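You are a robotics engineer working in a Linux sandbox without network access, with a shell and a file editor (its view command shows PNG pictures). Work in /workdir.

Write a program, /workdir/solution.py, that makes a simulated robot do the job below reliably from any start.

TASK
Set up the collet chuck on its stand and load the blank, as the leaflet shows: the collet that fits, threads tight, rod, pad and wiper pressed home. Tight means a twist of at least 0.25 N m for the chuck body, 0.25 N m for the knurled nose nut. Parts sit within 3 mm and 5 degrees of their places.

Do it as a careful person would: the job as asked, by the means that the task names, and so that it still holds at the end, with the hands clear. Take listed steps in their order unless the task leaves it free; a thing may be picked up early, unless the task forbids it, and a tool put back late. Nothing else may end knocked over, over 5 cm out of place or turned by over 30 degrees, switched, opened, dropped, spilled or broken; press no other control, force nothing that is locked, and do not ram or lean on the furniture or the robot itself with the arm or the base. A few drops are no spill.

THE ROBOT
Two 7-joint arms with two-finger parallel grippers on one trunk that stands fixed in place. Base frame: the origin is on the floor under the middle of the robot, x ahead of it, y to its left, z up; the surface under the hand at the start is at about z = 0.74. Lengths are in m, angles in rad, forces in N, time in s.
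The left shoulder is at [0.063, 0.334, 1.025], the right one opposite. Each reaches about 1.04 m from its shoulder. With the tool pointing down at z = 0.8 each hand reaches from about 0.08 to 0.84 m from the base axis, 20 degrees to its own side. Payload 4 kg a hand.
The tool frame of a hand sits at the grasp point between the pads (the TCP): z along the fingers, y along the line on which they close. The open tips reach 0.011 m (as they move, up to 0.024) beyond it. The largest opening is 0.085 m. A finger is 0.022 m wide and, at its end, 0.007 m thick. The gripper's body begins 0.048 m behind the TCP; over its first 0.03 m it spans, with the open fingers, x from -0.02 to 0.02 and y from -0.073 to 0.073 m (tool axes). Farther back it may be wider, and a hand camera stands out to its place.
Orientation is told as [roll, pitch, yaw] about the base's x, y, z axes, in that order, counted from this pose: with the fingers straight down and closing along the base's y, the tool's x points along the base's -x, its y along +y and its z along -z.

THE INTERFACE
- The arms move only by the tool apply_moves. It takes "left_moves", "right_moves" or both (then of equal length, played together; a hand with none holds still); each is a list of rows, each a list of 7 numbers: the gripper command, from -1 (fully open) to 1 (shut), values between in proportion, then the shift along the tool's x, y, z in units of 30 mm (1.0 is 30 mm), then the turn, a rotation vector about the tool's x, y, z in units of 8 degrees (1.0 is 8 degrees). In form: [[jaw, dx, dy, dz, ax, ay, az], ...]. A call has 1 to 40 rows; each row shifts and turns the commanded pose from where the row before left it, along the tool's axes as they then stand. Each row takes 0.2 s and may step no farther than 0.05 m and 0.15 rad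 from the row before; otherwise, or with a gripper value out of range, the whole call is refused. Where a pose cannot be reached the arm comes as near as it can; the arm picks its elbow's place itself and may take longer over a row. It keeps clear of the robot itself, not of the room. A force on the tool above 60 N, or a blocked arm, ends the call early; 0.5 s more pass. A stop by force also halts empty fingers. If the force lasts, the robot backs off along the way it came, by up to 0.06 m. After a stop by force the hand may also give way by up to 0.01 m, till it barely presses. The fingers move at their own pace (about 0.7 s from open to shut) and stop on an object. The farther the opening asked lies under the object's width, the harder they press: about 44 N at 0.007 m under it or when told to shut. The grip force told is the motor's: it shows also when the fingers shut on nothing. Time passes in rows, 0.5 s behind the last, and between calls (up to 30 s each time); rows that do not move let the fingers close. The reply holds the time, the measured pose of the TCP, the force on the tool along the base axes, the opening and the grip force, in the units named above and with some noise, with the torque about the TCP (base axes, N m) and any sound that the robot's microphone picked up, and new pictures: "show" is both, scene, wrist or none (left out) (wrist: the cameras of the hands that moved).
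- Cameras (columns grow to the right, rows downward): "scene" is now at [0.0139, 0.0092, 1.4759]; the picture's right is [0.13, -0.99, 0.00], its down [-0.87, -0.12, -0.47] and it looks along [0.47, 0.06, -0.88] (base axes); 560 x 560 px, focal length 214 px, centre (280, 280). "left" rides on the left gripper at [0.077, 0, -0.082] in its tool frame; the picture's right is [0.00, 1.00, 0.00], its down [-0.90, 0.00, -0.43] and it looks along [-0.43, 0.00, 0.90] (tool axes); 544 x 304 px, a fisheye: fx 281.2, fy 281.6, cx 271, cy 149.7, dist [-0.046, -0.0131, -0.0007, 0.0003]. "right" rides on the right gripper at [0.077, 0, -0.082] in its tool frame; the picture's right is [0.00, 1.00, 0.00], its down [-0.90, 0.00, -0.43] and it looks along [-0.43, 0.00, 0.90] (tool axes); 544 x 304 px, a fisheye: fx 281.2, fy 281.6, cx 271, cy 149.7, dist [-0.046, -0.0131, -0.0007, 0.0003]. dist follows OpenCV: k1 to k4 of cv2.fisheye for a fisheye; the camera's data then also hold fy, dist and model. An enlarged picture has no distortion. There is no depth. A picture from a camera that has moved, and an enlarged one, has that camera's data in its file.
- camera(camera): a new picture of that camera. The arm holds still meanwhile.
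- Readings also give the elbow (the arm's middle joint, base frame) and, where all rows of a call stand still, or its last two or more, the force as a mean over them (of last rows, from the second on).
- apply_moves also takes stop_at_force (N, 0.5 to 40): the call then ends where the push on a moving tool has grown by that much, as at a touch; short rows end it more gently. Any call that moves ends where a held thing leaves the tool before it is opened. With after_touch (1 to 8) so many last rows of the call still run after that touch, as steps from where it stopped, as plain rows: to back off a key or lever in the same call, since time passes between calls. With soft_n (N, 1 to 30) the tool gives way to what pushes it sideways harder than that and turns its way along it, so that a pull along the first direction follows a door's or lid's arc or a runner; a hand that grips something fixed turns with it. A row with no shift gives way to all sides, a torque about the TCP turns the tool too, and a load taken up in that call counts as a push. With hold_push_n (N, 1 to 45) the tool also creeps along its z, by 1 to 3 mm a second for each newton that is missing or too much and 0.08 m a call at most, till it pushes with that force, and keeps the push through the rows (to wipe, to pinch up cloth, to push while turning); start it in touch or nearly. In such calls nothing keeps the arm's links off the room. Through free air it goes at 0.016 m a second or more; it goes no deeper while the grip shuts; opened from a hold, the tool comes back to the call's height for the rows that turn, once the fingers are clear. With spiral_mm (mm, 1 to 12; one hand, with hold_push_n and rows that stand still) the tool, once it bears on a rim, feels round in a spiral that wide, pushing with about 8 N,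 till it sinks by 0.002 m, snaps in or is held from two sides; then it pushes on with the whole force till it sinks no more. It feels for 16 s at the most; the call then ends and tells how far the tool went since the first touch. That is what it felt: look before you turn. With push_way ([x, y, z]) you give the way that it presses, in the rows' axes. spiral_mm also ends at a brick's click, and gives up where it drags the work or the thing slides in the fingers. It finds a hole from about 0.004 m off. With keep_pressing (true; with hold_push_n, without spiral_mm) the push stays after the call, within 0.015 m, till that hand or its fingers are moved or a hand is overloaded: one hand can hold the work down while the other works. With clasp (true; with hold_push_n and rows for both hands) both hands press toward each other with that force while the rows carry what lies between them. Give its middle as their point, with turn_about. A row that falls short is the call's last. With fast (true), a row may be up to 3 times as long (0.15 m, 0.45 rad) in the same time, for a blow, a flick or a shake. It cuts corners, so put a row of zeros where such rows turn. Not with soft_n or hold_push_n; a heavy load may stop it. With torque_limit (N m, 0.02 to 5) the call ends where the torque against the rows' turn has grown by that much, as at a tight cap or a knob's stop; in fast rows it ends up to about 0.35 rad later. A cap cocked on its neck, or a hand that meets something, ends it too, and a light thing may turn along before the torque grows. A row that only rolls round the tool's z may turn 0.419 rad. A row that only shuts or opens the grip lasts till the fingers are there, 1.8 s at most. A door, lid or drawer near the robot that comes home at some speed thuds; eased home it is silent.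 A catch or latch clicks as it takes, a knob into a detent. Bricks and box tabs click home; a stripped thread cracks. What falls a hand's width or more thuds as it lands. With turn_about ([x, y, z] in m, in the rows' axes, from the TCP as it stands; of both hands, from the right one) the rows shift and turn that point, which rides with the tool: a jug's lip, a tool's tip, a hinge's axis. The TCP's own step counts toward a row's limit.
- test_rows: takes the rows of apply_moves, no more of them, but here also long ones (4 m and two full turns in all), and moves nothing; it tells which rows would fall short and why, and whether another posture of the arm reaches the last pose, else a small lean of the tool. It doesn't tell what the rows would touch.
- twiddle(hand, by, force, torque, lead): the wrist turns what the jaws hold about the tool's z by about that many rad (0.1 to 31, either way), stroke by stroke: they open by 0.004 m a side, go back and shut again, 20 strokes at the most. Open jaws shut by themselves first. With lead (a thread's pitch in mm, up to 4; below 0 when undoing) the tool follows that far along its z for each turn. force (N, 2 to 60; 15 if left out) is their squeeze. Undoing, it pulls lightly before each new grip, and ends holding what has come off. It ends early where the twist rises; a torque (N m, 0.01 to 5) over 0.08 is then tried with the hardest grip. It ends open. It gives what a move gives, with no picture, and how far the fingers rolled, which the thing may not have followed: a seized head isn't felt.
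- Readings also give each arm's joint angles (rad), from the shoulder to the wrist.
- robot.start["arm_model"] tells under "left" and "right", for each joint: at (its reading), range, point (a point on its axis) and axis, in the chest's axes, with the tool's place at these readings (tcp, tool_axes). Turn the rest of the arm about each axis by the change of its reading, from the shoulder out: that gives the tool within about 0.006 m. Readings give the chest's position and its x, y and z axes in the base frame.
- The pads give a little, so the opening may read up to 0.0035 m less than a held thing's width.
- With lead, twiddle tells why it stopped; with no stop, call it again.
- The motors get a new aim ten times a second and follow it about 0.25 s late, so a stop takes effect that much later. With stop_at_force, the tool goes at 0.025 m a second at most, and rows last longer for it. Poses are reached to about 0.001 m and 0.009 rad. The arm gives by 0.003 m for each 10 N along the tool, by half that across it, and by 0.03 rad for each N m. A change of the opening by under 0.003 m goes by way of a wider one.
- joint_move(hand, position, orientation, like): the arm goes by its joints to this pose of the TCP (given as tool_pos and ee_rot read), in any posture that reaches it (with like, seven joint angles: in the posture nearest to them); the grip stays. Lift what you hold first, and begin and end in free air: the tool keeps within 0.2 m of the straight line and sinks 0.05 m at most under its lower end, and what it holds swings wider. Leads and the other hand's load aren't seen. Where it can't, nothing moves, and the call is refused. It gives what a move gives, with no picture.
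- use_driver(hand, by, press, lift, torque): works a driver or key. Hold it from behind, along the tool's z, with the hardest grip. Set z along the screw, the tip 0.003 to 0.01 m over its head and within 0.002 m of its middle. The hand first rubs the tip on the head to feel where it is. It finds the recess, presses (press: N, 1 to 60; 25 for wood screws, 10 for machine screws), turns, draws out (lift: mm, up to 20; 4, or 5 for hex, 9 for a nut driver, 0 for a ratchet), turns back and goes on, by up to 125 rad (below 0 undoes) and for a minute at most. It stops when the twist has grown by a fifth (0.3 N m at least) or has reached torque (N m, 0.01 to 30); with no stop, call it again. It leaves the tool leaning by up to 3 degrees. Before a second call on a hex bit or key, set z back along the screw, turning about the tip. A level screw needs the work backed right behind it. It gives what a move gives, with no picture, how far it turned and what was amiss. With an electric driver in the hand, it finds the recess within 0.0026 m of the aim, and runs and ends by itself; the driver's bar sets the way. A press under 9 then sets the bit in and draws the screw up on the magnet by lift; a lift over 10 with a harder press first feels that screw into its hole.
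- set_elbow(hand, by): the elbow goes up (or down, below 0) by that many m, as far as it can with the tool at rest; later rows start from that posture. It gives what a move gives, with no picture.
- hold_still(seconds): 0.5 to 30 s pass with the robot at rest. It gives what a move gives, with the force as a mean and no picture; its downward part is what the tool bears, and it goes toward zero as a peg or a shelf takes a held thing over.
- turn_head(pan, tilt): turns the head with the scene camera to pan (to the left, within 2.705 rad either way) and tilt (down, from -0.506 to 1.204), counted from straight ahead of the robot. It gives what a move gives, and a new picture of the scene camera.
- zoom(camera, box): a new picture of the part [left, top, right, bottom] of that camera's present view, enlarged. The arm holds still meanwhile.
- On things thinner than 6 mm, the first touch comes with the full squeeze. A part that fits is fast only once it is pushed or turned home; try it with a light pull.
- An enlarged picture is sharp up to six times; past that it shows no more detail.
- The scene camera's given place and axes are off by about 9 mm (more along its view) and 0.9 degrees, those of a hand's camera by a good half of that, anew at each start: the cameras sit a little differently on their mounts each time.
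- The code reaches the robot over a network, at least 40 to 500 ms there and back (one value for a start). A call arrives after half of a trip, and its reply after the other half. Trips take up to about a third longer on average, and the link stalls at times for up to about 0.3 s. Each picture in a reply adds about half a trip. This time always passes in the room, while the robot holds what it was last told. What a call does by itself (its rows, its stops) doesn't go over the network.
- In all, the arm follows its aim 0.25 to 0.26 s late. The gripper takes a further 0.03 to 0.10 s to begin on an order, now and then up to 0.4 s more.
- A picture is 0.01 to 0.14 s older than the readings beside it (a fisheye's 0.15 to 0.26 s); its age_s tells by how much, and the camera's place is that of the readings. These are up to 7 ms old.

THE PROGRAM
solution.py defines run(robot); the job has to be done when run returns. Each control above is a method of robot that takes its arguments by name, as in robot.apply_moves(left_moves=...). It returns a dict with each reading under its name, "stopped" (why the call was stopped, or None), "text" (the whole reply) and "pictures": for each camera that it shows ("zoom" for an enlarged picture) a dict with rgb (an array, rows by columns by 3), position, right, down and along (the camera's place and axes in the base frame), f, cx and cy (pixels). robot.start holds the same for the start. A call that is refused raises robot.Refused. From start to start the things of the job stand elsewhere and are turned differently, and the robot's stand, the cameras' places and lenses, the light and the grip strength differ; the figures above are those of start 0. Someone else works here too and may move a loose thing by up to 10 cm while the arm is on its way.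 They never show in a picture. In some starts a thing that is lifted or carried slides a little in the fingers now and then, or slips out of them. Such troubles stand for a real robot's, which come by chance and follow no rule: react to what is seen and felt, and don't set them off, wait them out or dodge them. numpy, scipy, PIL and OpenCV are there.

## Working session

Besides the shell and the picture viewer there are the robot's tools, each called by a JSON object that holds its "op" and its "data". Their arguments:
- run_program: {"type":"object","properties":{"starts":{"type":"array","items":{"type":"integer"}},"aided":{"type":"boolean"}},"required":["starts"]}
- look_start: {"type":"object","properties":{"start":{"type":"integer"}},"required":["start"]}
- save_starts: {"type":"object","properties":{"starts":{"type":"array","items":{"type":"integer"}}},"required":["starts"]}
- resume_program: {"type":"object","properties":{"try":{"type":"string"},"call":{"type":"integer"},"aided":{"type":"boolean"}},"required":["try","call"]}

Start 0 reads:
time: 0.0
left_tool_pos: [0.4741, 0.3643, 1.022]
left_ee_rot: [0.0, 0.0, 0.0]
left_contact_force: [-0.5, -0.1, 0.5]
left_moment: [-0.01, 0.02, -0.03]
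left_width: 0.0852
left_finger_force: 0.0
left_joint angles: [0.691, 0.422, 1.131, 1.632, -0.391, 1.339, -2.642]
left_elbow: [0.2025, 0.2267, 1.4095]
right_tool_pos: [0.522, -0.1516, 1.0361]
right_ee_rot: [0.0, -0.002, 0.0]
right_contact_force: [-0.6, -0.3, 0.4]
right_moment: [0.01, 0.01, 0.0]
right_width: 0.0854
right_finger_force: 0.1
right_joint angles: [-0.023, 0.545, -0.684, 1.279, 0.337, 1.431, 2.506]
right_elbow: [0.2704, -0.3406, 1.3872]
chest position: [0.0, -0.0, 1.0249]
chest axes: [[1.0, 0.0, 0.0], [0.0, 1.0, 0.0], [0.0, 0.0, 1.0]]
head pan, tilt: [0.133, 1.079]
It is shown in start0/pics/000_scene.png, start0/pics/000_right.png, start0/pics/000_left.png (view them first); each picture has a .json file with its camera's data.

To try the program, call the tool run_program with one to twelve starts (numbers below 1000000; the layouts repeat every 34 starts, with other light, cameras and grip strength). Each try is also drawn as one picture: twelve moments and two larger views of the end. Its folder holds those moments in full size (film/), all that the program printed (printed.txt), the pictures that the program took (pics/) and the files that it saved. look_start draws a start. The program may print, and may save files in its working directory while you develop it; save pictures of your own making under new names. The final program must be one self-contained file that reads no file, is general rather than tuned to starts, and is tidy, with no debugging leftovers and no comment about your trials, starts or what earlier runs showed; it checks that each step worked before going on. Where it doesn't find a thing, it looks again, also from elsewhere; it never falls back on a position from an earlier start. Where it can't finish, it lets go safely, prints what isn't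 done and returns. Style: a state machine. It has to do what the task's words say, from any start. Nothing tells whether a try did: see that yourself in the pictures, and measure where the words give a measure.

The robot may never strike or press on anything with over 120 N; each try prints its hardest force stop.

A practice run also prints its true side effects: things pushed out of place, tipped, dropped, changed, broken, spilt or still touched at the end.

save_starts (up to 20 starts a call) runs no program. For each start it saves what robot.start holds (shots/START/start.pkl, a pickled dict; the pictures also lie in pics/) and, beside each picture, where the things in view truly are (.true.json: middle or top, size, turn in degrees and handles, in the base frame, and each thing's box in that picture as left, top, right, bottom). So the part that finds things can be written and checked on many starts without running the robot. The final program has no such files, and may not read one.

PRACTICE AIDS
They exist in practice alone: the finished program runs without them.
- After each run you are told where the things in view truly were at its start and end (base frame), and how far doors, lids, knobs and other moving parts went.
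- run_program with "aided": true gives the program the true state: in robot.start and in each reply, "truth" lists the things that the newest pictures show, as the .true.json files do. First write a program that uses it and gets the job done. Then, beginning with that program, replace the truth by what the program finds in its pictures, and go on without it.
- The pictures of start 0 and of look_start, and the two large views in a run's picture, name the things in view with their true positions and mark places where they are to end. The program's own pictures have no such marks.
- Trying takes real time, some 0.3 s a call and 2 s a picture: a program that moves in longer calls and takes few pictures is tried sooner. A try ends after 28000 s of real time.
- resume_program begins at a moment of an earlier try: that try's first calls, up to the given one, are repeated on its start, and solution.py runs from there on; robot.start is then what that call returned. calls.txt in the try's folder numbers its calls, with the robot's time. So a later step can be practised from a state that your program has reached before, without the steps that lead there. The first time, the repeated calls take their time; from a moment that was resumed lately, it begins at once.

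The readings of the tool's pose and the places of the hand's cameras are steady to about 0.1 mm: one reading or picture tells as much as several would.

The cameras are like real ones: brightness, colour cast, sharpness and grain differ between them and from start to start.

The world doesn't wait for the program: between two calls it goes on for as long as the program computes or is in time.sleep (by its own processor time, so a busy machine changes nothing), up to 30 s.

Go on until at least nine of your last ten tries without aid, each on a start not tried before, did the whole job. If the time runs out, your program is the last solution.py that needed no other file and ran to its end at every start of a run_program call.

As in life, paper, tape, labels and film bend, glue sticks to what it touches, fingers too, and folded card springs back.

```bash
cd /workdir; ls -laR . | head -50; cat start0/pics/*.json; nproc; python3 -V
```

```text
.:
total 16
drwxr-xr-x  4 agent agent 4096 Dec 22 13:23 .
drwxr-xr-x 22 root  root  4096 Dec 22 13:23 ..
drwxr-xr-x  2 agent agent 4096 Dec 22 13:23 pics
drwxr-xr-x  3 agent agent 4096 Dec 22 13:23 start0

./pics:
total 8
drwxr-xr-x 2 agent agent 4096 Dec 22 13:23 .
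drwxr-xr-x 4 agent agent 4096 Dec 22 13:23 ..

./start0:
total 12
drwxr-xr-x 3 agent agent 4096 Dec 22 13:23 .
drwxr-xr-x 4 agent agent 4096 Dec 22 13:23 ..
drwxr-xr-x 2 agent agent 4096 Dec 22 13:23 pics

./start0/pics:
total 856
drwxr-xr-x 2 agent agent   4096 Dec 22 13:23 .
drwxr-xr-x 3 agent agent   4096 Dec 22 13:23 ..
-rw-r--r-- 1 agent agent    269 Jan  1  1970 000_left.json
-rw-r--r-- 1 agent agent 220275 Jan  1  1970 000_left.png
-rw-r--r-- 1 agent agent    272 Jan  1  1970 000_right.json
-rw-r--r-- 1 agent agent 214949 Jan  1  1970 000_right.png
-rw-r--r-- 1 agent agent    197 Jan  1  1970 000_scene.json
-rw-r--r-- 1 agent agent 417735 Jan  1  1970 000_scene.png
{"position": [0.3964, 0.3635, 1.1047], "right": [-0.0005, 1.0, 0.0], "down": [0.9029, 0.0004, 0.4299], "along": [0.4299, 0.0002, -0.9029], "f": 281.2, "cx": 271.0, "cy": 149.7, "fy": 281.6, "dist": [-0.046, -0.0131, -0.0007, 0.0003], "model": "fisheye", "age_s": 0.204}{"position": [0.445, -0.1516, 1.1182], "right": [-0.0008, 1.0, 0.0005], "down": [0.9026, 0.0005, 0.4306], "along": [0.4306, 0.0008, -0.9026], "f": 281.2, "cx": 271.0, "cy": 149.7, "fy": 281.6, "dist": [-0.046, -0.0131, -0.0007, 0.0003], "model": "fisheye", "age_s": 0.226}{"position": [0.0139, 0.0092, 1.4759], "right": [0.1317, -0.9913, 0.0], "down": [-0.8739, -0.1161, -0.472], "along": [0.4679, 0.0621, -0.8816], "f": 214.5, "cx": 280.0, "cy": 280.0, "age_s": 0.028}2
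Python 3.13.15
```

View /workdir/start0/pics/000_scene.png

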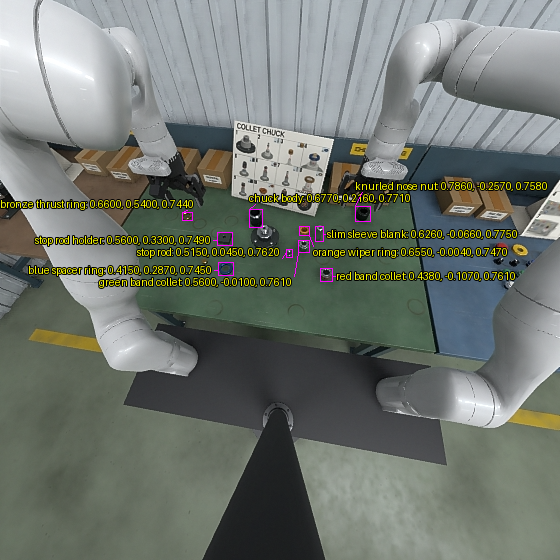

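View /workdir/start0/pics/000_right.png

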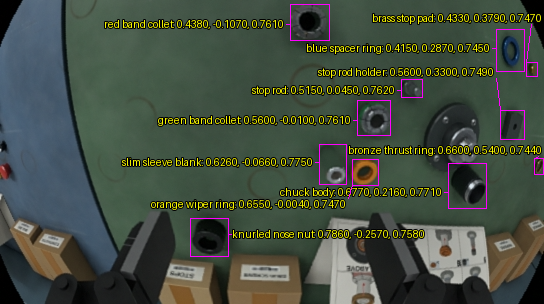

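View /workdir/start0/pics/000_left.png

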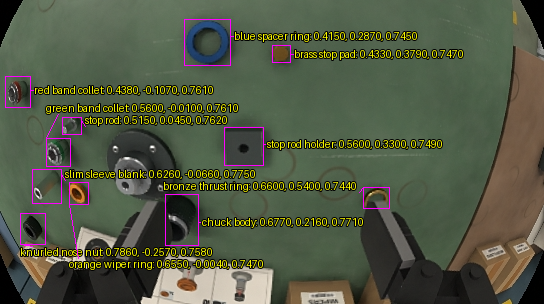

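```bash
cd /workdir; cat > solution.py <<'E'
import numpy as np, pickle
from PIL import Image
def run(robot):
    s=robot.start
    print({k:v for k,v in s.items() if k not in('pictures',)})
    r=robot.zoom(camera='scene',box=[222,112,342,232])
    print(r['text'])
    print({k:(v if k!='rgb' else v.shape) for k,v in r['pictures']['zoom'].items()})
    for b in ([228,118,288,178],[275,125,335,185],[226,160,286,220],[272,165,332,225],[170,170,290,290],[270,180,390,300]):
        r=robot.zoom(camera='scene',box=b)
E
```

```text
(no output)
```

{"op": "run_program", "data": {"starts": [0], "aided": true}}

```text
start 0: the program ran to its end; ended at 2 s after 7 calls; force stops 0; side effects: none; picture: runs/001_start0/film.png
truly, at the start (base frame, m): blue spacer ring middle [0.415, 0.287, 0.745], turned 26.0 degrees; red band collet middle [0.438, -0.107, 0.761], turned -9.0 degrees; slim sleeve blank middle [0.626, -0.066, 0.775], turned 87.0 degrees; bronze thrust ring middle [0.66, 0.54, 0.744], turned 19.0 degrees; stop rod middle [0.515, 0.045, 0.762], turned 79.0 degrees; brass stop pad middle [0.433, 0.379, 0.747], turned -19.0 degrees; chuck body middle [0.677, 0.216, 0.771], turned -109.0 degrees; knurled nose nut middle [0.786, -0.257, 0.758], turned 173.0 degrees; orange wiper ring middle [0.655, -0.004, 0.747], turned 6.0 degrees; stop rod holder middle [0.56, 0.33, 0.749], turned -90.0 degrees; green band collet middle [0.56, -0.01, 0.761], turned -90.0 degrees
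truly, at the end (base frame, m): blue spacer ring middle [0.415, 0.287, 0.745], turned 26.0 degrees; red band collet middle [0.438, -0.107, 0.761], turned -9.0 degrees; slim sleeve blank middle [0.626, -0.066, 0.775], turned 87.0 degrees; bronze thrust ring middle [0.66, 0.54, 0.744], turned 19.0 degrees; stop rod middle [0.515, 0.045, 0.762], turned 79.0 degrees; brass stop pad middle [0.433, 0.379, 0.747], turned -19.0 degrees; chuck body middle [0.677, 0.216, 0.771], turned -109.0 degrees; knurled nose nut middle [0.786, -0.257, 0.758], turned 173.0 degrees; orange wiper ring middle [0.655, -0.004, 0.747], turned 6.0 degrees; stop rod holder middle [0.56, 0.33, 0.749], turned -90.0 degrees; green band collet middle [0.56, -0.01, 0.761], turned -90.0 degrees
74, 0.802]}, {'name': 'knurled nose nut', 'centre': [0.786, -0.257, 0.758], 'size': [0.058, 0.058, 0.035], 'yaw': 173.0, 'tilt': 0, 'foot_top_z': [0.74, 0.775]}, {'name': 'orange wiper ring', 'centre': [0.655, -0.004, 0.747], 'size': [0.042, 0.042, 0.014], 'yaw': 6.0, 'tilt': 0, 'foot_top_z': [0.74, 0.754]}, {'name': 'stop rod holder', 'centre': [0.56, 0.33, 0.749], 'size': [0.05, 0.05, 0.018], 'yaw': -90.0, 'tilt': 0, 'foot_top_z': [0.74, 0.758]}, {'name': 'green band collet', 'centre': [0.56, -0.01, 0.761], 'size': [0.043, 0.043, 0.041], 'yaw': -90.0, 'tilt': 0, 'foot_top_z': [0.74, 0.781]}], 'arm_model': {'left': {'at': [0.69063, 0.42202, 1.13062, 1.63241, -0.3906, 1.33797, -2.6433], 'range': [[-3.05433, 3.05433], [-2.19911, 2.19911], [-3.05433, 3.05433], [0.03491, 2.53073], [-3.05433, 3.05433], [-2.04204, 2.04204], [-3.05433, 3.05433]], 'point': [[0.06, 0.33, -0.1284], [0.0634, 0.3341, 0.0], [0.1339, 0.2842, 0.1919], [0.2026, 0.2238, 0.3815], [0.3831, 0.3153, 0.3311], [0.4738, 0.3644, 0.3067], [0.4739, 0.3643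, 0.1392]], 'axis': [[0.0, 0.0, -1.0], [0.637, 0.7709, 0.0], [0.3157, -0.2609, 0.9123], [-0.3648, 0.8542, 0.3705], [0.8548, 0.465, -0.2304], [-0.4779, 0.8784, -0.0001], [0.0003, 0.0001, -1.0]], 'slides': [False, False, False, False, False, False, False], 'tcp': [0.4739, 0.3643, -0.0028], 'tool_axes': [[-1.0, 0.0, -0.0003], [0.0, 1.0, 0.0001], [0.0003, 0.0001, -1.0]]}, 'right': {'at': [-0.02251, 0.54454, -0.68382, 1.27863, 0.3372, 1.43117, 2.50699], 'range': [[-3.05433, 3.05433], [-2.19911, 2.19911], [-3.05433, 3.05433], [0.03491, 2.53073], [-3.05433, 3.05433], [-2.04204, 2.04204], [-3.05433, 3.05433]], 'point': [[0.06, -0.33, -0.1284], [0.0599, -0.3354, 0.0], [0.1687, -0.3442, 0.18], [0.2743, -0.3416, 0.362], [0.4372, -0.2142, 0.3353], [0.5216, -0.1519, 0.3206], [0.5216, -0.1517, 0.1532]], 'axis': [[0.0, 0.0, 1.0], [0.0225, 0.9997, 0.0], [-0.5179, 0.0116, -0.8554], [-0.5229, 0.7871, 0.3273], [-0.7975, -0.5873, 0.1382], [-0.593, 0.8052, -0.0004], [-0.001, -0.0003, 1.0]], 'slides': [False, False, False, False, False, False, False], 'tcp': [0.5218, -0.1516, 0.0111], 'tool_axes': [[-1.0, -0.0002, -0.001], [-0.0002, 1.0, 0.0003], [0.001, 0.0003, -1.0]]}}}
4.67 times; it has an f, cx and cy of its own
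{'position': array([0.0139, 0.0092, 1.4759]), 'right': array([ 0.1317, -0.9913,  0.    ]), 'down': array([-0.8739, -0.1161, -0.472 ]), 'along': array([ 0.4679,  0.0621, -0.8816]), 'f': 1001.0, 'cx': 270.7, 'cy': 784.0, 'age_s': 0.028, 'rgb': (560, 560, 3)}
```

```bash
cd /workdir; ls -R runs/001_start0; cat runs/001_start0/printed.txt | cut -c1-6000; cat runs/001_start0/calls.txt
```

```text
runs/001_start0:
calls.txt
film
film.png
pics
printed.txt
solution.py

runs/001_start0/film:
00_0s.png
01_0s.png
02_0s.png
03_0s.png
04_0s.png
05_0s.png
06_2s.png
07_2s.png
08_2s.png
09_2s.png
10_2s.png
11_2s.png

runs/001_start0/pics:
000_left.json
000_left.png
000_right.json
000_right.png
000_scene.json
000_scene.png
001_zoom.json
001_zoom.png
002_zoom.json
002_zoom.png
003_zoom.json
003_zoom.png
004_zoom.json
004_zoom.png
005_zoom.json
005_zoom.png
006_zoom.json
006_zoom.png
007_zoom.json
007_zoom.png
{'stopped': None, 'text': 'time: 0.0\nleft_tool_pos: [0.4741, 0.3643, 1.022]\nleft_ee_rot: [0.0, 0.0, 0.0]\nleft_contact_force: [-0.5, -0.1, 0.5]\nleft_moment: [-0.01, 0.02, -0.03]\nleft_width: 0.0852\nleft_finger_force: 0.0\nleft_joint angles: [0.691, 0.422, 1.131, 1.632, -0.391, 1.339, -2.642]\nleft_elbow: [0.2025, 0.2267, 1.4095]\nright_tool_pos: [0.522, -0.1516, 1.0361]\nright_ee_rot: [0.0, -0.002, 0.0]\nright_contact_force: [-0.6, -0.3, 0.4]\nright_moment: [0.01, 0.01, 0.0]\nright_width: 0.0854\nright_finger_force: 0.1\nright_joint angles: [-0.023, 0.545, -0.684, 1.279, 0.337, 1.431, 2.506]\nright_elbow: [0.2704, -0.3406, 1.3872]\nchest position: [0.0, -0.0, 1.0249]\nchest axes: [[1.0, 0.0, 0.0], [0.0, 1.0, 0.0], [0.0, 0.0, 1.0]]\nhead pan, tilt: [0.133, 1.079]', 'time': 0.0, 'left_tool_pos': [0.4741, 0.3643, 1.022], 'left_ee_rot': [0.0, 0.0, 0.0], 'left_contact_force': [-0.5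, -0.1, 0.5], 'left_moment': [-0.01, 0.02, -0.03], 'left_width': 0.0852, 'left_finger_force': 0.0, 'left_joint angles': [0.691, 0.422, 1.131, 1.632, -0.391, 1.339, -2.642], 'left_elbow': [0.2025, 0.2267, 1.4095], 'right_tool_pos': [0.522, -0.1516, 1.0361], 'right_ee_rot': [0.0, -0.002, 0.0], 'right_contact_force': [-0.6, -0.3, 0.4], 'right_moment': [0.01, 0.01, 0.0], 'right_width': 0.0854, 'right_finger_force': 0.1, 'right_joint angles': [-0.023, 0.545, -0.684, 1.279, 0.337, 1.431, 2.506], 'right_elbow': [0.2704, -0.3406, 1.3872], 'chest position': [0.0, -0.0, 1.0249], 'chest axes': [[1.0, 0.0, 0.0], [0.0, 1.0, 0.0], [0.0, 0.0, 1.0]], 'head pan, tilt': [0.133, 1.079], 'truth': [{'name': 'blue spacer ring', 'centre': [0.415, 0.287, 0.745], 'size': [0.056, 0.056, 0.01], 'yaw': 26.0, 'tilt': 0, 'foot_top_z': [0.74, 0.75]}, {'name': 'red band collet', 'centre': [0.438, -0.107, 0.761], 'size': [0.043, 0.043, 0.041], 'yaw': -9.0, 'tilt': 0, 'foot_top_z': [0.74, 0.781]}, {'name': 'slim sleeve blank', 'centre': [0.626, -0.066, 0.775], 'size': [0.025, 0.025, 0.07], 'yaw': 87.0, 'tilt': 0, 'foot_top_z': [0.74, 0.81]}, {'name': 'bronze thrust ring', 'centre': [0.66, 0.54, 0.744], 'size': [0.043, 0.043, 0.009], 'yaw': 19.0, 'tilt': 0, 'foot_top_z': [0.74, 0.749]}, {'name': 'stop rod', 'centre': [0.515, 0.045, 0.762], 'size': [0.022, 0.022, 0.044], 'yaw': 79.0, 'tilt': 0, 'foot_top_z': [0.74, 0.784]}, {'name': 'brass stop pad', 'centre': [0.433, 0.379, 0.747], 'size': [0.021, 0.021, 0.014], 'yaw': -19.0, 'tilt': 0, 'foot_top_z': [0.74, 0.754]}, {'name': 'chuck body', 'centre': [0.677, 0.216, 0.771], 'size': [0.054, 0.054, 0.062], 'yaw': -109.0, 'tilt': 0, 'foot_top_z': [0.74, 0.802]}, {'name': 'knurled nose nut', 'centre': [0.786, -0.257, 0.758], 'size': [0.058, 0.058, 0.035], 'yaw':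 173.0, 'tilt': 0, 'foot_top_z': [0.74, 0.775]}, {'name': 'orange wiper ring', 'centre': [0.655, -0.004, 0.747], 'size': [0.042, 0.042, 0.014], 'yaw': 6.0, 'tilt': 0, 'foot_top_z': [0.74, 0.754]}, {'name': 'stop rod holder', 'centre': [0.56, 0.33, 0.749], 'size': [0.05, 0.05, 0.018], 'yaw': -90.0, 'tilt': 0, 'foot_top_z': [0.74, 0.758]}, {'name': 'green band collet', 'centre': [0.56, -0.01, 0.761], 'size': [0.043, 0.043, 0.041], 'yaw': -90.0, 'tilt': 0, 'foot_top_z': [0.74, 0.781]}], 'arm_model': {'left': {'at': [0.69063, 0.42202, 1.13062, 1.63241, -0.3906, 1.33797, -2.6433], 'range': [[-3.05433, 3.05433], [-2.19911, 2.19911], [-3.05433, 3.05433], [0.03491, 2.53073], [-3.05433, 3.05433], [-2.04204, 2.04204], [-3.05433, 3.05433]], 'point': [[0.06, 0.33, -0.1284], [0.0634, 0.3341, 0.0], [0.1339, 0.2842, 0.1919], [0.2026, 0.2238, 0.3815], [0.3831, 0.3153, 0.3311], [0.4738, 0.3644, 0.3067], [0.4739, 0.3643, 0.1392]], 'axis': [[0.0, 0.0, -1.0], [0.637, 0.7709, 0.0], [0.3157, -0.2609, 0.9123], [-0.3648, 0.8542, 0.3705], [0.8548, 0.465, -0.2304], [-0.4779, 0.8784, -0.0001], [0.0003, 0.0001, -1.0]], 'slides': [False, False, False, False, False, False, False], 'tcp': [0.4739, 0.3643, -0.0028], 'tool_axes': [[-1.0, 0.0, -0.0003], [0.0, 1.0, 0.0001], [0.0003, 0.0001, -1.0]]}, 'right': {'at': [-0.02251, 0.54454, -0.68382, 1.27863, 0.3372, 1.43117, 2.50699], 'range': [[-3.05433, 3.05433], [-2.19911, 2.19911], [-3.05433, 3.05433], [0.03491, 2.53073], [-3.05433, 3.05433], [-2.04204, 2.04204], [-3.05433, 3.05433]], 'point': [[0.06, -0.33, -0.1284], [0.0599, -0.3354, 0.0], [0.1687, -0.3442, 0.18], [0.2743, -0.3416, 0.362], [0.4372, -0.2142, 0.3353], [0.5216, -0.1519, 0.3206], [0.5216, -0.1517, 0.1532]], 'axis': [[0.0, 0.0, 1.0], [0.0225, 0.9997, 0.0], [-0.5179, 0.0116, -0.8554], [-0.5229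, 0.7871, 0.3273], [-0.7975, -0.5873, 0.1382], [-0.593, 0.8052, -0.0004], [-0.001, -0.0003, 1.0]], 'slides': [False, False, False, False, False, False, False], 'tcp': [0.5218, -0.1516, 0.0111], 'tool_axes': [[-1.0, -0.0002, -0.001], [-0.0002, 1.0, 0.0003], [0.001, 0.0003, -1.0]]}}}
4.67 times; it has an f, cx and cy of its own
{'position': array([0.0139, 0.0092, 1.4759]), 'right': array([ 0.1317, -0.9913,  0.    ]), 'down': array([-0.8739, -0.1161, -0.472 ]), 'along': array([ 0.4679,  0.0621, -0.8816]), 'f': 1001.0, 'cx': 270.7, 'cy': 784.0, 'age_s': 0.028, 'rgb': (560, 560, 3)}
1 0.1 s zoom
2 0.3 s zoom
3 0.5 s zoom
4 0.8 s zoom
5 1.0 s zoom
6 1.2 s zoom
7 1.4 s zoom
```

View /workdir/runs/001_start0/pics/001_zoom.png

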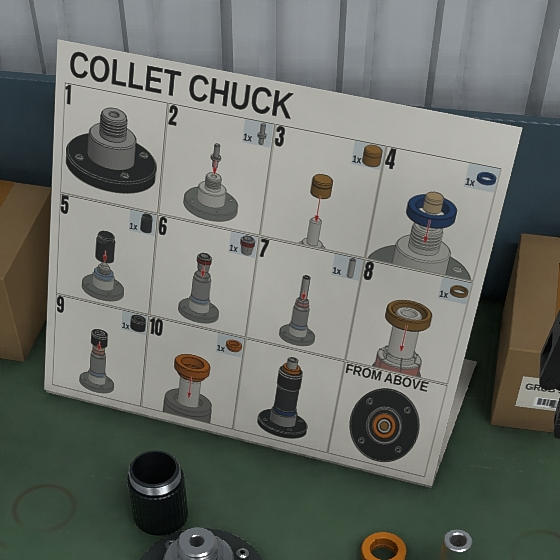

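```bash
cd /workdir; cat > mont.py <<'E'
import sys
from PIL import Image, ImageDraw
def mont(out, files, cols=2, scale=1):
    ims=[Image.open(f).convert('RGB') for f in files]
    ims=[i.resize((int(i.width*scale),int(i.height*scale)),Image.LANCZOS) for i in ims]
    w=max(i.width for i in ims);h=max(i.height for i in ims)
    M=Image.new('RGB',(w*cols,h*((len(ims)+cols-1)//cols)))
    for k,i in enumerate(ims):
        ImageDraw.Draw(i).text((2,2),'/'.join(files[k].split('/')[-3:]),fill=(255,0,255))
        M.paste(i,(k%cols*w,k//cols*h))
    M.save(out)
if __name__=='__main__':
    mont(sys.argv[1],sys.argv[4:],int(sys.argv[2]),float(sys.argv[3]))
E
python3 mont.py pics/m1.png 2 1.3 runs/001_start0/pics/00[2-5]_zoom.png; python3 mont.py pics/m2.png 2 1.3 runs/001_start0/pics/00[67]_zoom.png
```

```text
(no output)
```

View /workdir/pics/m1.png

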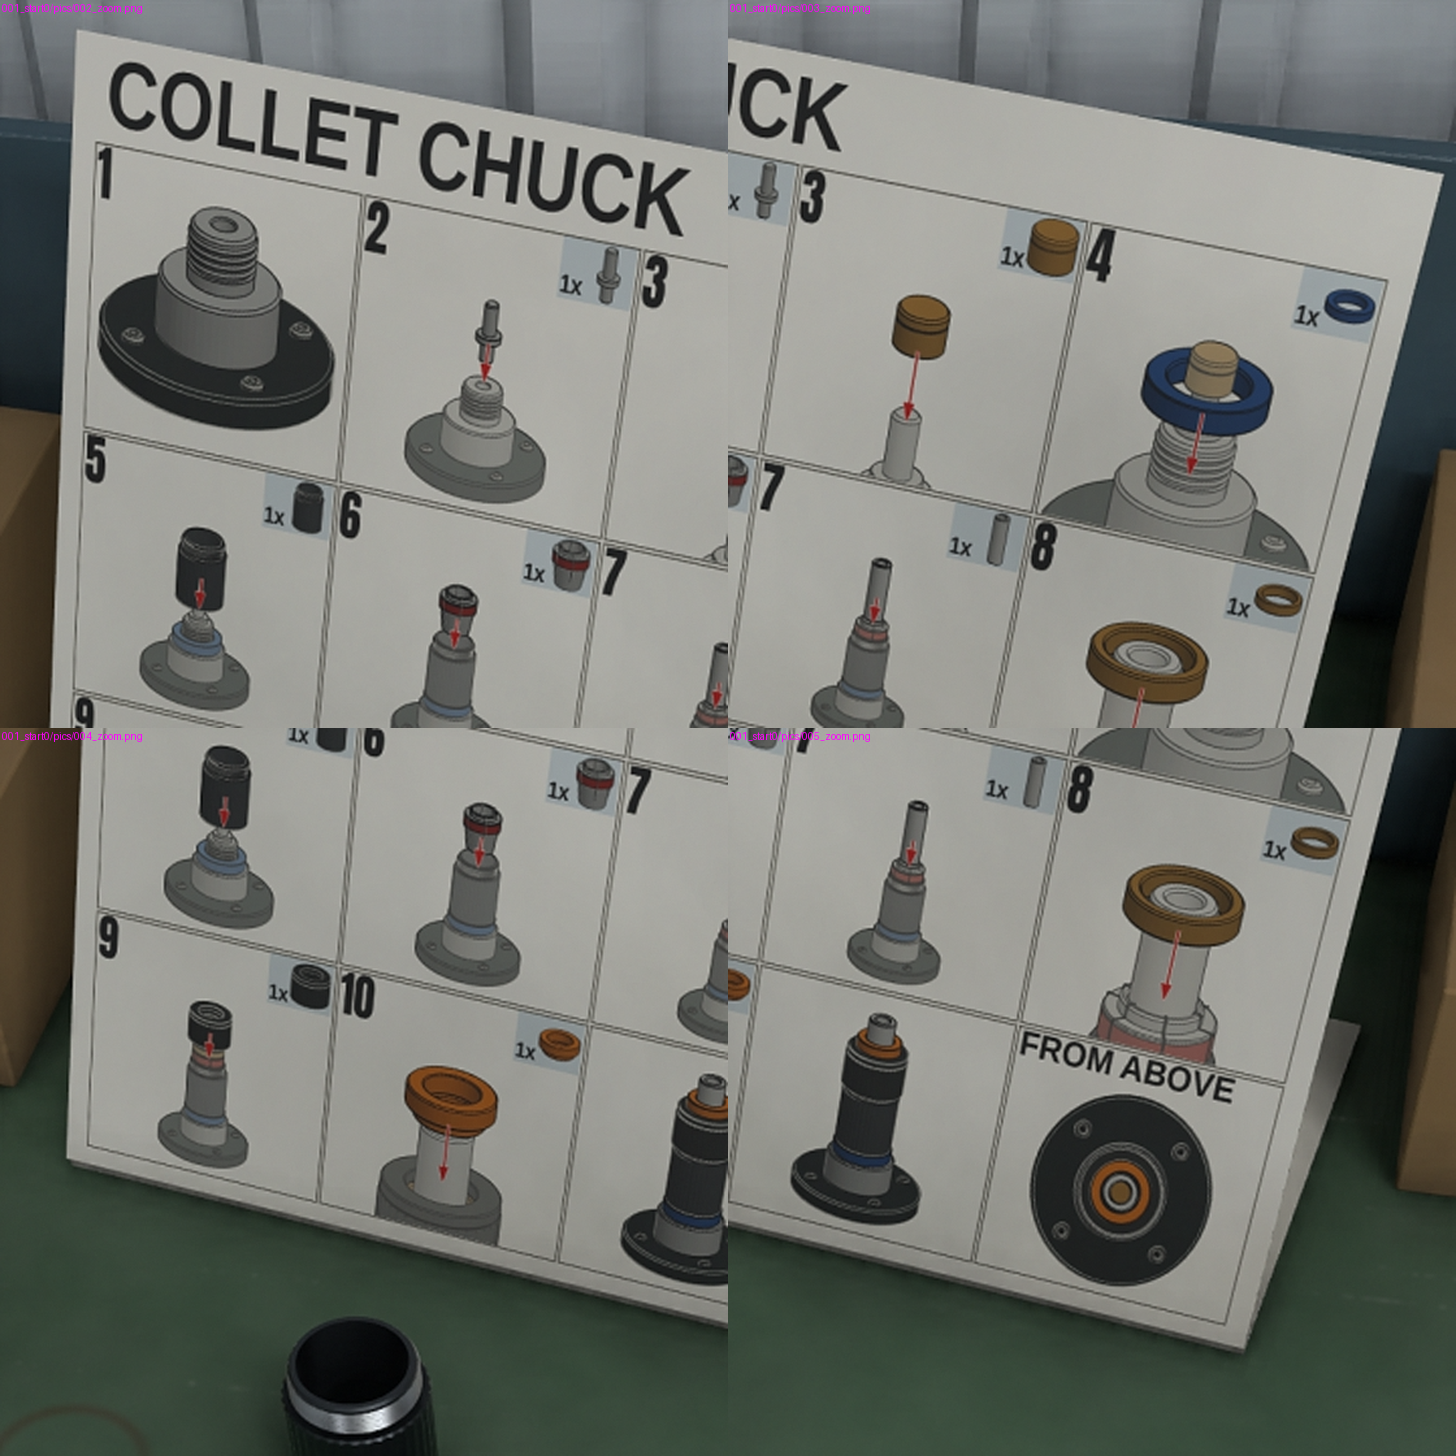

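View /workdir/pics/m2.png

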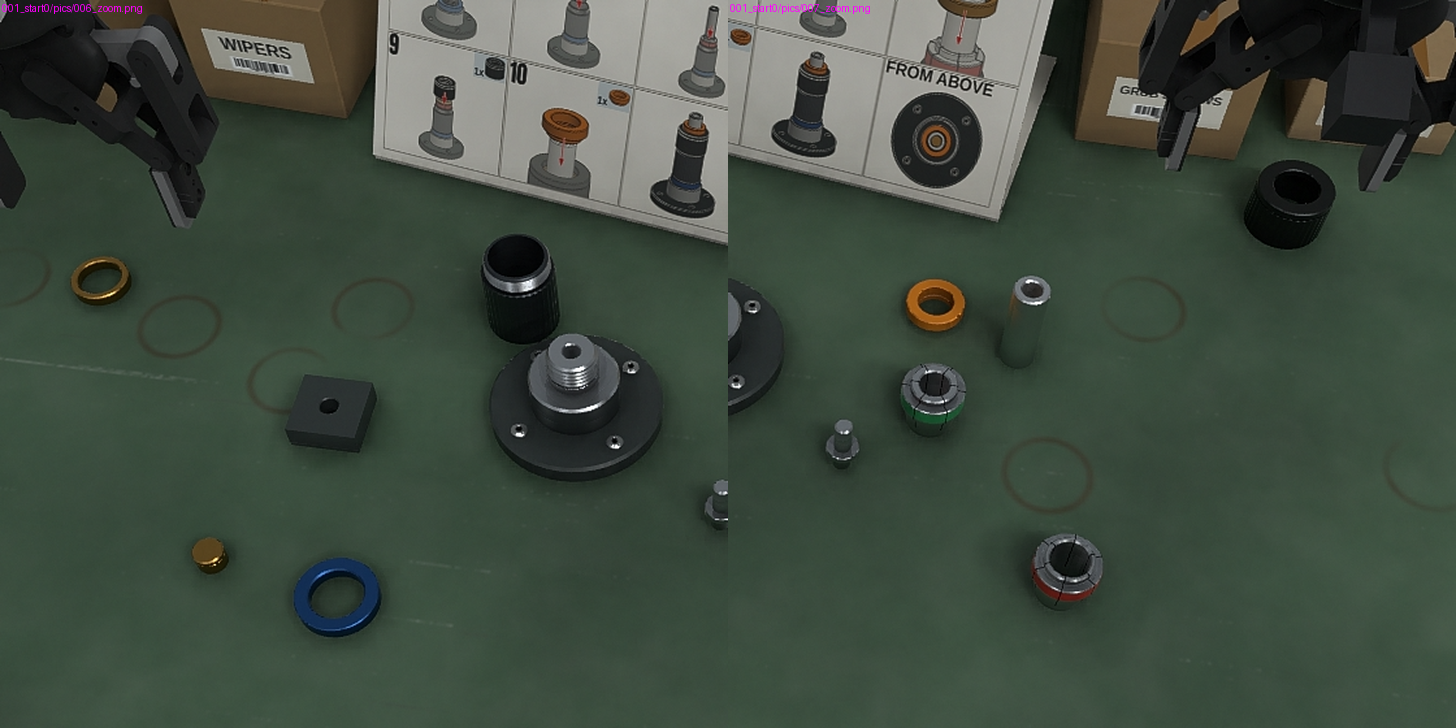

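View /workdir/runs/001_start0/film.png

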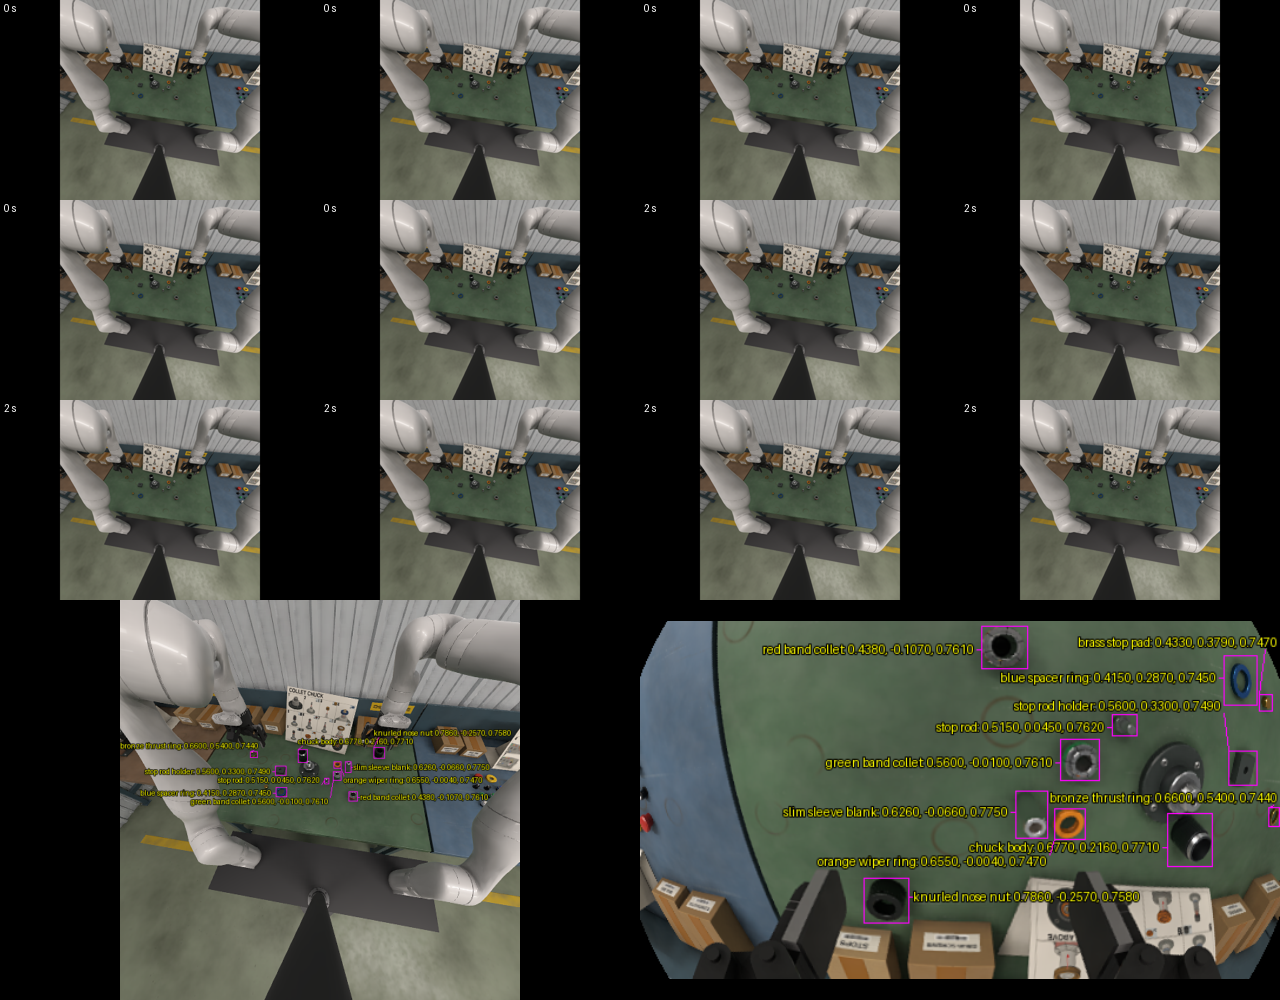

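{"op": "save_starts", "data": {"starts": [0,1,2,3,4,5,6,7,8,9,10,11,12,13,34,35,36,37]}}

```text
shots/0: start.pkl, pics/000_scene.true.json, pics/000_right.true.json, pics/000_left.true.json
shots/1: start.pkl, pics/000_scene.true.json, pics/000_right.true.json, pics/000_left.true.json
shots/2: start.pkl, pics/000_scene.true.json, pics/000_right.true.json, pics/000_left.true.json
shots/3: start.pkl, pics/000_scene.true.json, pics/000_right.true.json, pics/000_left.true.json
shots/4: start.pkl, pics/000_scene.true.json, pics/000_right.true.json, pics/000_left.true.json
shots/5: start.pkl, pics/000_scene.true.json, pics/000_right.true.json, pics/000_left.true.json
shots/6: start.pkl, pics/000_scene.true.json, pics/000_right.true.json, pics/000_left.true.json
shots/7: start.pkl, pics/000_scene.true.json, pics/000_right.true.json, pics/000_left.true.json
shots/8: start.pkl, pics/000_scene.true.json, pics/000_right.true.json, pics/000_left.true.json
shots/9: start.pkl, pics/000_scene.true.json, pics/000_right.true.json, pics/000_left.true.json
shots/10: start.pkl, pics/000_scene.true.json, pics/000_right.true.json, pics/000_left.true.json
shots/11: start.pkl, pics/000_scene.true.json, pics/000_right.true.json, pics/000_left.true.json
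shots/12: start.pkl, pics/000_scene.true.json, pics/000_right.true.json, pics/000_left.true.json
shots/13: start.pkl, pics/000_scene.true.json, pics/000_right.true.json, pics/000_left.true.json
shots/34: start.pkl, pics/000_scene.true.json, pics/000_right.true.json, pics/000_left.true.json
shots/35: start.pkl, pics/000_scene.true.json, pics/000_right.true.json, pics/000_left.true.json
shots/36: start.pkl, pics/000_scene.true.json, pics/000_right.true.json, pics/000_left.true.json
shots/37: start.pkl, pics/000_scene.true.json, pics/000_right.true.json, pics/000_left.true.json
```

```bash
cd /workdir; cat shots/1/pics/000_scene.true.json | head -c 1200; echo; python3 - <<'E'
import json,pickle,glob
for s in list(range(14))+[34,35]:
    d=pickle.load(open(f'shots/{s}/start.pkl','rb'))
    T={}
    for c in ('scene','left','right'):
        j=json.load(open(f'shots/{s}/pics/000_{c}.true.json'))
        for t in (j if isinstance(j,list) else j['things']): T[t['name']]=t
    print(s,d['left_tool_pos'],d['right_tool_pos'],d['head pan, tilt'],d['chest position'],round(d['pictures']['scene']['f']),d['pictures']['left']['f'])
    print('   ','; '.join(f"{n} {t.get('centre')[:2]} {t['size'][0]}x{t['size'][2]}" for n,t in sorted(T.items())))
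E
```

```text
{"time_s": 0.0, "things": [{"name": "blue spacer ring", "centre": [0.638, 0.488, 0.745], "size": [0.056, 0.056, 0.01], "yaw": -113.0, "tilt": 0, "foot_top_z": [0.74, 0.75], "box": [224, 198, 237, 208]}, {"name": "red band collet", "centre": [0.539, 0.084, 0.761], "size": [0.043, 0.043, 0.041], "yaw": 96.0, "tilt": 0, "foot_top_z": [0.74, 0.781], "box": [302, 234, 313, 246]}, {"name": "slim sleeve blank", "centre": [0.41, 0.048, 0.775], "size": [0.025, 0.025, 0.07], "yaw": 3.0, "tilt": 0, "foot_top_z": [0.74, 0.81], "box": [304, 260, 312, 274]}, {"name": "bronze thrust ring", "centre": [0.559, 0.591, 0.744], "size": [0.043, 0.043, 0.009], "yaw": 172.0, "tilt": 0, "foot_top_z": [0.74, 0.749], "box": [198, 206, 208, 214]}, {"name": "stop rod", "centre": [0.634, 0.271, 0.762], "size": [0.022, 0.022, 0.044], "yaw": -114.0, "tilt": 0, "foot_top_z": [0.74, 0.784], "box": [271, 208, 276, 217]}, {"name": "brass stop pad", "centre": [0.469, 0.292, 0.747], "size": [0.021, 0.021, 0.014], "yaw": 133.0, "tilt": 0, "foot_top_z": [0.74, 0.754]}, {"name": "chuck body", "centre": [0.512, 0.494, 0.771], "size": [0.054, 0.054, 0.062], "yaw": 54.0, "tilt": 0, "foot_top_z": [0.74, 0.802], "box": [208, 2
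0 [0.4741, 0.3643, 1.022] [0.522, -0.1516, 1.0361] [0.133, 1.079] [0.0, -0.0, 1.0249] 214 281.2
    blue spacer ring [0.415, 0.287] 0.056x0.01; brass stop pad [0.433, 0.379] 0.021x0.014; bronze thrust ring [0.66, 0.54] 0.043x0.009; chuck body [0.677, 0.216] 0.054x0.062; green band collet [0.56, -0.01] 0.043x0.041; knurled nose nut [0.786, -0.257] 0.058x0.035; orange wiper ring [0.655, -0.004] 0.042x0.014; red band collet [0.438, -0.107] 0.043x0.041; slim sleeve blank [0.626, -0.066] 0.025x0.07; stop rod [0.515, 0.045] 0.022x0.044; stop rod holder [0.56, 0.33] 0.05x0.018
1 [0.4841, 0.3986, 1.0911] [0.3762, -0.0037, 1.088] [0.347, 1.11] [-0.0001, 0.0001, 1.0248] 211 281.2
    blue spacer ring [0.638, 0.488] 0.056x0.01; brass stop pad [0.469, 0.292] 0.021x0.014; bronze thrust ring [0.559, 0.591] 0.043x0.009; chuck body [0.512, 0.494] 0.054x0.062; green band collet [0.56, -0.01] 0.043x0.041; knurled nose nut [0.679, 0.091] 0.058x0.035; orange wiper ring [0.751, -0.141] 0.042x0.014; red band collet [0.539, 0.084] 0.043x0.041; slim sleeve blank [0.41, 0.048] 0.025x0.07; stop rod [0.634, 0.271] 0.022x0.044; stop rod holder [0.56, 0.33] 0.05x0.018
2 [0.4691, 0.2742, 1.1091] [0.4524, -0.0818, 1.0754] [0.115, 0.834] [-0.0001, 0.0001, 1.0247] 214 281.2
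    blue spacer ring [0.795, 0.39] 0.056x0.01; brass stop pad [0.649, 0.503] 0.021x0.014; bronze thrust ring [0.571, 0.243] 0.043x0.009; chuck body [0.781, 0.281] 0.054x0.062; green band collet [0.66, -0.06] 0.043x0.041; knurled nose nut [0.528, 0.133] 0.058x0.035; orange wiper ring [0.696, -0.224] 0.042x0.014; red band collet [0.619, -0.167] 0.043x0.041; slim sleeve blank [0.561, -0.01] 0.025x0.07; stop rod [0.739, 0.176] 0.022x0.044; stop rod holder [0.66, 0.28] 0.05x0.018
3 [0.5165, 0.1697, 1.0233] [0.4802, -0.2544, 1.0348] [-0.091, 0.824] [0.0, 0.0001, 1.0249] 284 281.2
    blue spacer ring [0.441, 0.039] 0.056x0.01; brass stop pad [0.726, -0.003] 0.021x0.014; bronze thrust ring [0.579, 0.103] 0.043x0.009; chuck body [0.483, 0.246] 0.054x0.062; chuck leaflet [0.866, 0.012] 0.42x0.265; green band collet [0.56, -0.16] 0.043x0.041; knurled nose nut [0.444, -0.054] 0.058x0.035; orange wiper ring [0.485, -0.3] 0.042x0.014; red band collet [0.714, -0.072] 0.043x0.041; slim sleeve blank [0.755, -0.33] 0.025x0.07; stop rod [0.627, 0.171] 0.022x0.044; stop rod holder [0.56, 0.18] 0.05x0.018
4 [0.4424, 0.3161, 1.0877] [0.455, -0.0673, 1.0871] [0.188, 0.892] [0.0003, -0.0001, 1.0248] 265 281.2
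    blue spacer ring [0.426, 0.193] 0.056x0.01; brass stop pad [0.654, 0.208] 0.021x0.014; bronze thrust ring [0.693, 0.077] 0.043x0.009; chuck body [0.757, 0.355] 0.054x0.062; green band collet [0.56, -0.11] 0.043x0.041; knurled nose nut [0.655, -0.087] 0.058x0.035; orange wiper ring [0.494, -0.091] 0.042x0.014; red band collet [0.586, -0.217] 0.043x0.041; slim sleeve blank [0.645, -0.225] 0.025x0.07; stop rod [0.709, 0.462] 0.022x0.044; stop rod holder [0.56, 0.23] 0.05x0.018
5 [0.4259, 0.1736, 1.0958] [0.4223, -0.1821, 1.0822] [-0.042, 0.86] [0.0002, -0.0001, 1.0249] 212 281.2
    blue spacer ring [0.426, 0.028] 0.056x0.01; brass stop pad [0.589, 0.008] 0.021x0.014; bronze thrust ring [0.663, 0.184] 0.043x0.009; chuck body [0.668, 0.347] 0.054x0.062; green band collet [0.56, -0.26] 0.043x0.041; knurled nose nut [0.706, -0.22] 0.058x0.035; orange wiper ring [0.651, -0.39] 0.042x0.014; red band collet [0.478, -0.074] 0.043x0.041; slim sleeve blank [0.402, -0.098] 0.025x0.07; stop rod [0.621, 0.13] 0.022x0.044; stop rod holder [0.56, 0.08] 0.05x0.018
6 [0.4768, 0.2615, 1.0512] [0.4992, -0.2144, 1.0181] [-0.113, 0.826] [0.0, -0.0001, 1.0249] 276 281.2
    blue spacer ring [0.689, 0.075] 0.056x0.01; brass stop pad [0.536, 0.13] 0.021x0.014; bronze thrust ring [0.834, 0.333] 0.043x0.009; chuck body [0.636, 0.262] 0.054x0.062; green band collet [0.61, -0.21] 0.043x0.041; knurled nose nut [0.741, -0.31] 0.058x0.035; orange wiper ring [0.727, -0.14] 0.042x0.014; red band collet [0.51, -0.067] 0.043x0.041; slim sleeve blank [0.571, -0.139] 0.025x0.07; stop rod [0.865, 0.258] 0.022x0.044; stop rod holder [0.61, 0.13] 0.05x0.018
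7 [0.4267, 0.1712, 1.0631] [0.4175, -0.1928, 1.0753] [0.155, 0.995] [0.0, -0.0, 1.0247] 264 281.2
    blue spacer ring [0.479, 0.046] 0.056x0.01; brass stop pad [0.689, 0.24] 0.021x0.014; bronze thrust ring [0.628, 0.494] 0.043x0.009; chuck body [0.745, 0.521] 0.054x0.062; green band collet [0.61, -0.11] 0.043x0.041; knurled nose nut [0.523, -0.276] 0.058x0.035; orange wiper ring [0.723, -0.149] 0.042x0.014; red band collet [0.78, -0.252] 0.043x0.041; slim sleeve blank [0.776, -0.333] 0.025x0.07; stop rod [0.722, 0.016] 0.022x0.044; stop rod holder [0.61, 0.23] 0.05x0.018
8 [0.4064, 0.2151, 1.0939] [0.4229, -0.1811, 1.0788] [0.002, 1.025] [0.0, -0.0001, 1.0249] 280 281.2
    blue spacer ring [0.769, 0.196] 0.056x0.01; brass stop pad [0.609, 0.295] 0.021x0.014; bronze thrust ring [0.632, 0.214] 0.043x0.009; chuck body [0.718, 0.314] 0.054x0.062; green band collet [0.61, -0.21] 0.043x0.041; knurled nose nut [0.428, -0.046] 0.058x0.035; orange wiper ring [0.599, -0.281] 0.042x0.014; red band collet [0.727, -0.163] 0.043x0.041; slim sleeve blank [0.715, -0.232] 0.025x0.07; stop rod [0.611, 0.022] 0.022x0.044; stop rod holder [0.61, 0.13] 0.05x0.018
9 [0.4243, 0.1769, 1.0729] [0.4941, -0.2267, 1.053] [0.058, 0.829] [-0.0001, -0.0001, 1.0248] 219 281.2
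    blue spacer ring [0.453, 0.409] 0.056x0.01; brass stop pad [0.494, 0.017] 0.021x0.014; bronze thrust ring [0.446, 0.094] 0.043x0.009; chuck body [0.662, 0.176] 0.054x0.062; green band collet [0.56, -0.16] 0.043x0.041; knurled nose nut [0.464, -0.188] 0.058x0.035; orange wiper ring [0.684, -0.072] 0.042x0.014; red band collet [0.588, -0.238] 0.043x0.041; slim sleeve blank [0.725, -0.374] 0.025x0.07; stop rod [0.698, 0.024] 0.022x0.044; stop rod holder [0.56, 0.18] 0.05x0.018
10 [0.4498, 0.0953, 1.03] [0.4894, -0.303, 1.0599] [0.01, 0.956] [-0.0, 0.0, 1.0247] 248 281.2
    blue spacer ring [0.416, 0.03] 0.056x0.01; brass stop pad [0.417, -0.058] 0.021x0.014; bronze thrust ring [0.434, 0.344] 0.043x0.009; chuck body [0.536, -0.133] 0.054x0.062; green band collet [0.56, -0.21] 0.043x0.041; knurled nose nut [0.683, -0.087] 0.058x0.035; orange wiper ring [0.641, -0.248] 0.042x0.014; red band collet [0.545, -0.425] 0.043x0.041; slim sleeve blank [0.589, -0.32] 0.025x0.07; stop rod [0.702, 0.104] 0.022x0.044; stop rod holder [0.56, 0.13] 0.05x0.018
11 [0.478, 0.2584, 1.0412] [0.4399, -0.1342, 1.1044] [0.058, 1.014] [-0.0, 0.0001, 1.0248] 238 281.2
    blue spacer ring [0.481, 0.284] 0.056x0.01; brass stop pad [0.755, 0.057] 0.021x0.014; bronze thrust ring [0.613, 0.411] 0.043x0.009; chuck body [0.658, 0.307] 0.054x0.062; green band collet [0.56, -0.16] 0.043x0.041; knurled nose nut [0.661, -0.427] 0.058x0.035; orange wiper ring [0.621, -0.266] 0.042x0.014; red band collet [0.62, -0.123] 0.043x0.041; slim sleeve blank [0.432, -0.216] 0.025x0.07; stop rod [0.562, 0.079] 0.022x0.044; stop rod holder [0.56, 0.18] 0.05x0.018
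12 [0.4641, 0.2831, 1.0815] [0.4284, -0.1671, 1.0852] [0.014, 0.859] [-0.0001, 0.0001, 1.0248] 283 281.2
    blue spacer ring [0.654, 0.234] 0.056x0.01; brass stop pad [0.522, 0.098] 0.021x0.014; bronze thrust ring [0.72, 0.371] 0.043x0.009; chuck body [0.801, 0.304] 0.054x0.062; green band collet [0.56, -0.16] 0.043x0.041; knurled nose nut [0.644, -0.111] 0.058x0.035; orange wiper ring [0.442, -0.022] 0.042x0.014; red band collet [0.558, -0.269] 0.043x0.041; slim sleeve blank [0.67, -0.335] 0.025x0.07; stop rod [0.526, 0.04] 0.022x0.044; stop rod holder [0.56, 0.18] 0.05x0.018
13 [0.4178, 0.1923, 1.086] [0.5157, -0.1717, 1.0094] [0.026, 1.025] [-0.0001, 0.0001, 1.0247] 268 281.2
    blue spacer ring [0.755, 0.239] 0.056x0.01; brass stop pad [0.727, -0.029] 0.021x0.014; bronze thrust ring [0.498, 0.304] 0.043x0.009; chuck body [0.724, 0.128] 0.054x0.062; green band collet [0.61, -0.21] 0.043x0.041; knurled nose nut [0.725, -0.318] 0.058x0.035; orange wiper ring [0.599, -0.357] 0.042x0.014; red band collet [0.547, -0.022] 0.043x0.041; slim sleeve blank [0.603, -0.131] 0.025x0.07; stop rod [0.627, 0.421] 0.022x0.044; stop rod holder [0.61, 0.13] 0.05x0.018
34 [0.4727, 0.3768, 1.0523] [0.4481, -0.1032, 1.1024] [0.201, 0.942] [0.0, -0.0, 1.0248] 241 281.2
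    blue spacer ring [0.415, 0.287] 0.056x0.01; brass stop pad [0.433, 0.379] 0.021x0.014; bronze thrust ring [0.66, 0.54] 0.043x0.009; chuck body [0.677, 0.216] 0.054x0.062; green band collet [0.56, -0.01] 0.043x0.041; knurled nose nut [0.786, -0.257] 0.058x0.035; orange wiper ring [0.655, -0.004] 0.042x0.014; red band collet [0.438, -0.107] 0.043x0.041; slim sleeve blank [0.626, -0.066] 0.025x0.07; stop rod [0.514, 0.046] 0.022x0.044; stop rod holder [0.56, 0.33] 0.05x0.018
35 [0.4227, 0.3422, 1.0949] [0.3757, -0.0174, 1.0503] [0.353, 0.93] [0.0001, -0.0, 1.0247] 236 281.2
    blue spacer ring [0.638, 0.488] 0.056x0.01; brass stop pad [0.47, 0.291] 0.021x0.014; bronze thrust ring [0.559, 0.591] 0.043x0.009; chuck body [0.512, 0.494] 0.054x0.062; green band collet [0.56, -0.01] 0.043x0.041; knurled nose nut [0.679, 0.091] 0.058x0.035; orange wiper ring [0.75, -0.141] 0.042x0.014; red band collet [0.54, 0.084] 0.043x0.041; slim sleeve blank [0.41, 0.048] 0.025x0.07; stop rod [0.635, 0.27] 0.022x0.044; stop rod holder [0.56, 0.33] 0.05x0.018
```

```bash
cd /workdir; python3 - <<'E'
import pickle
from PIL import Image
M=Image.new('RGB',(560*3,400*3))
for k,s in enumerate([1,2,3,4,5,6,7,8,34]):
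    d=pickle.load(open(f'shots/{s}/start.pkl','rb'))
    M.paste(Image.fromarray(d['pictures']['scene']['rgb'][40:440]),(k%3*560,k//3*400))
M.save('pics/m1.png')
M=Image.new('RGB',(544*3,304*4))
for k,s in enumerate([1,2,3,4,5,6,7,8,9,10,11,34]):
    d=pickle.load(open(f'shots/{s}/start.pkl','rb'))
    M.paste(Image.fromarray(d['pictures']['left' if k%2 else 'right']['rgb']),(k%3*544,k//3*304))
M.save('pics/m2.png')
E
```

```text
(no output)
```

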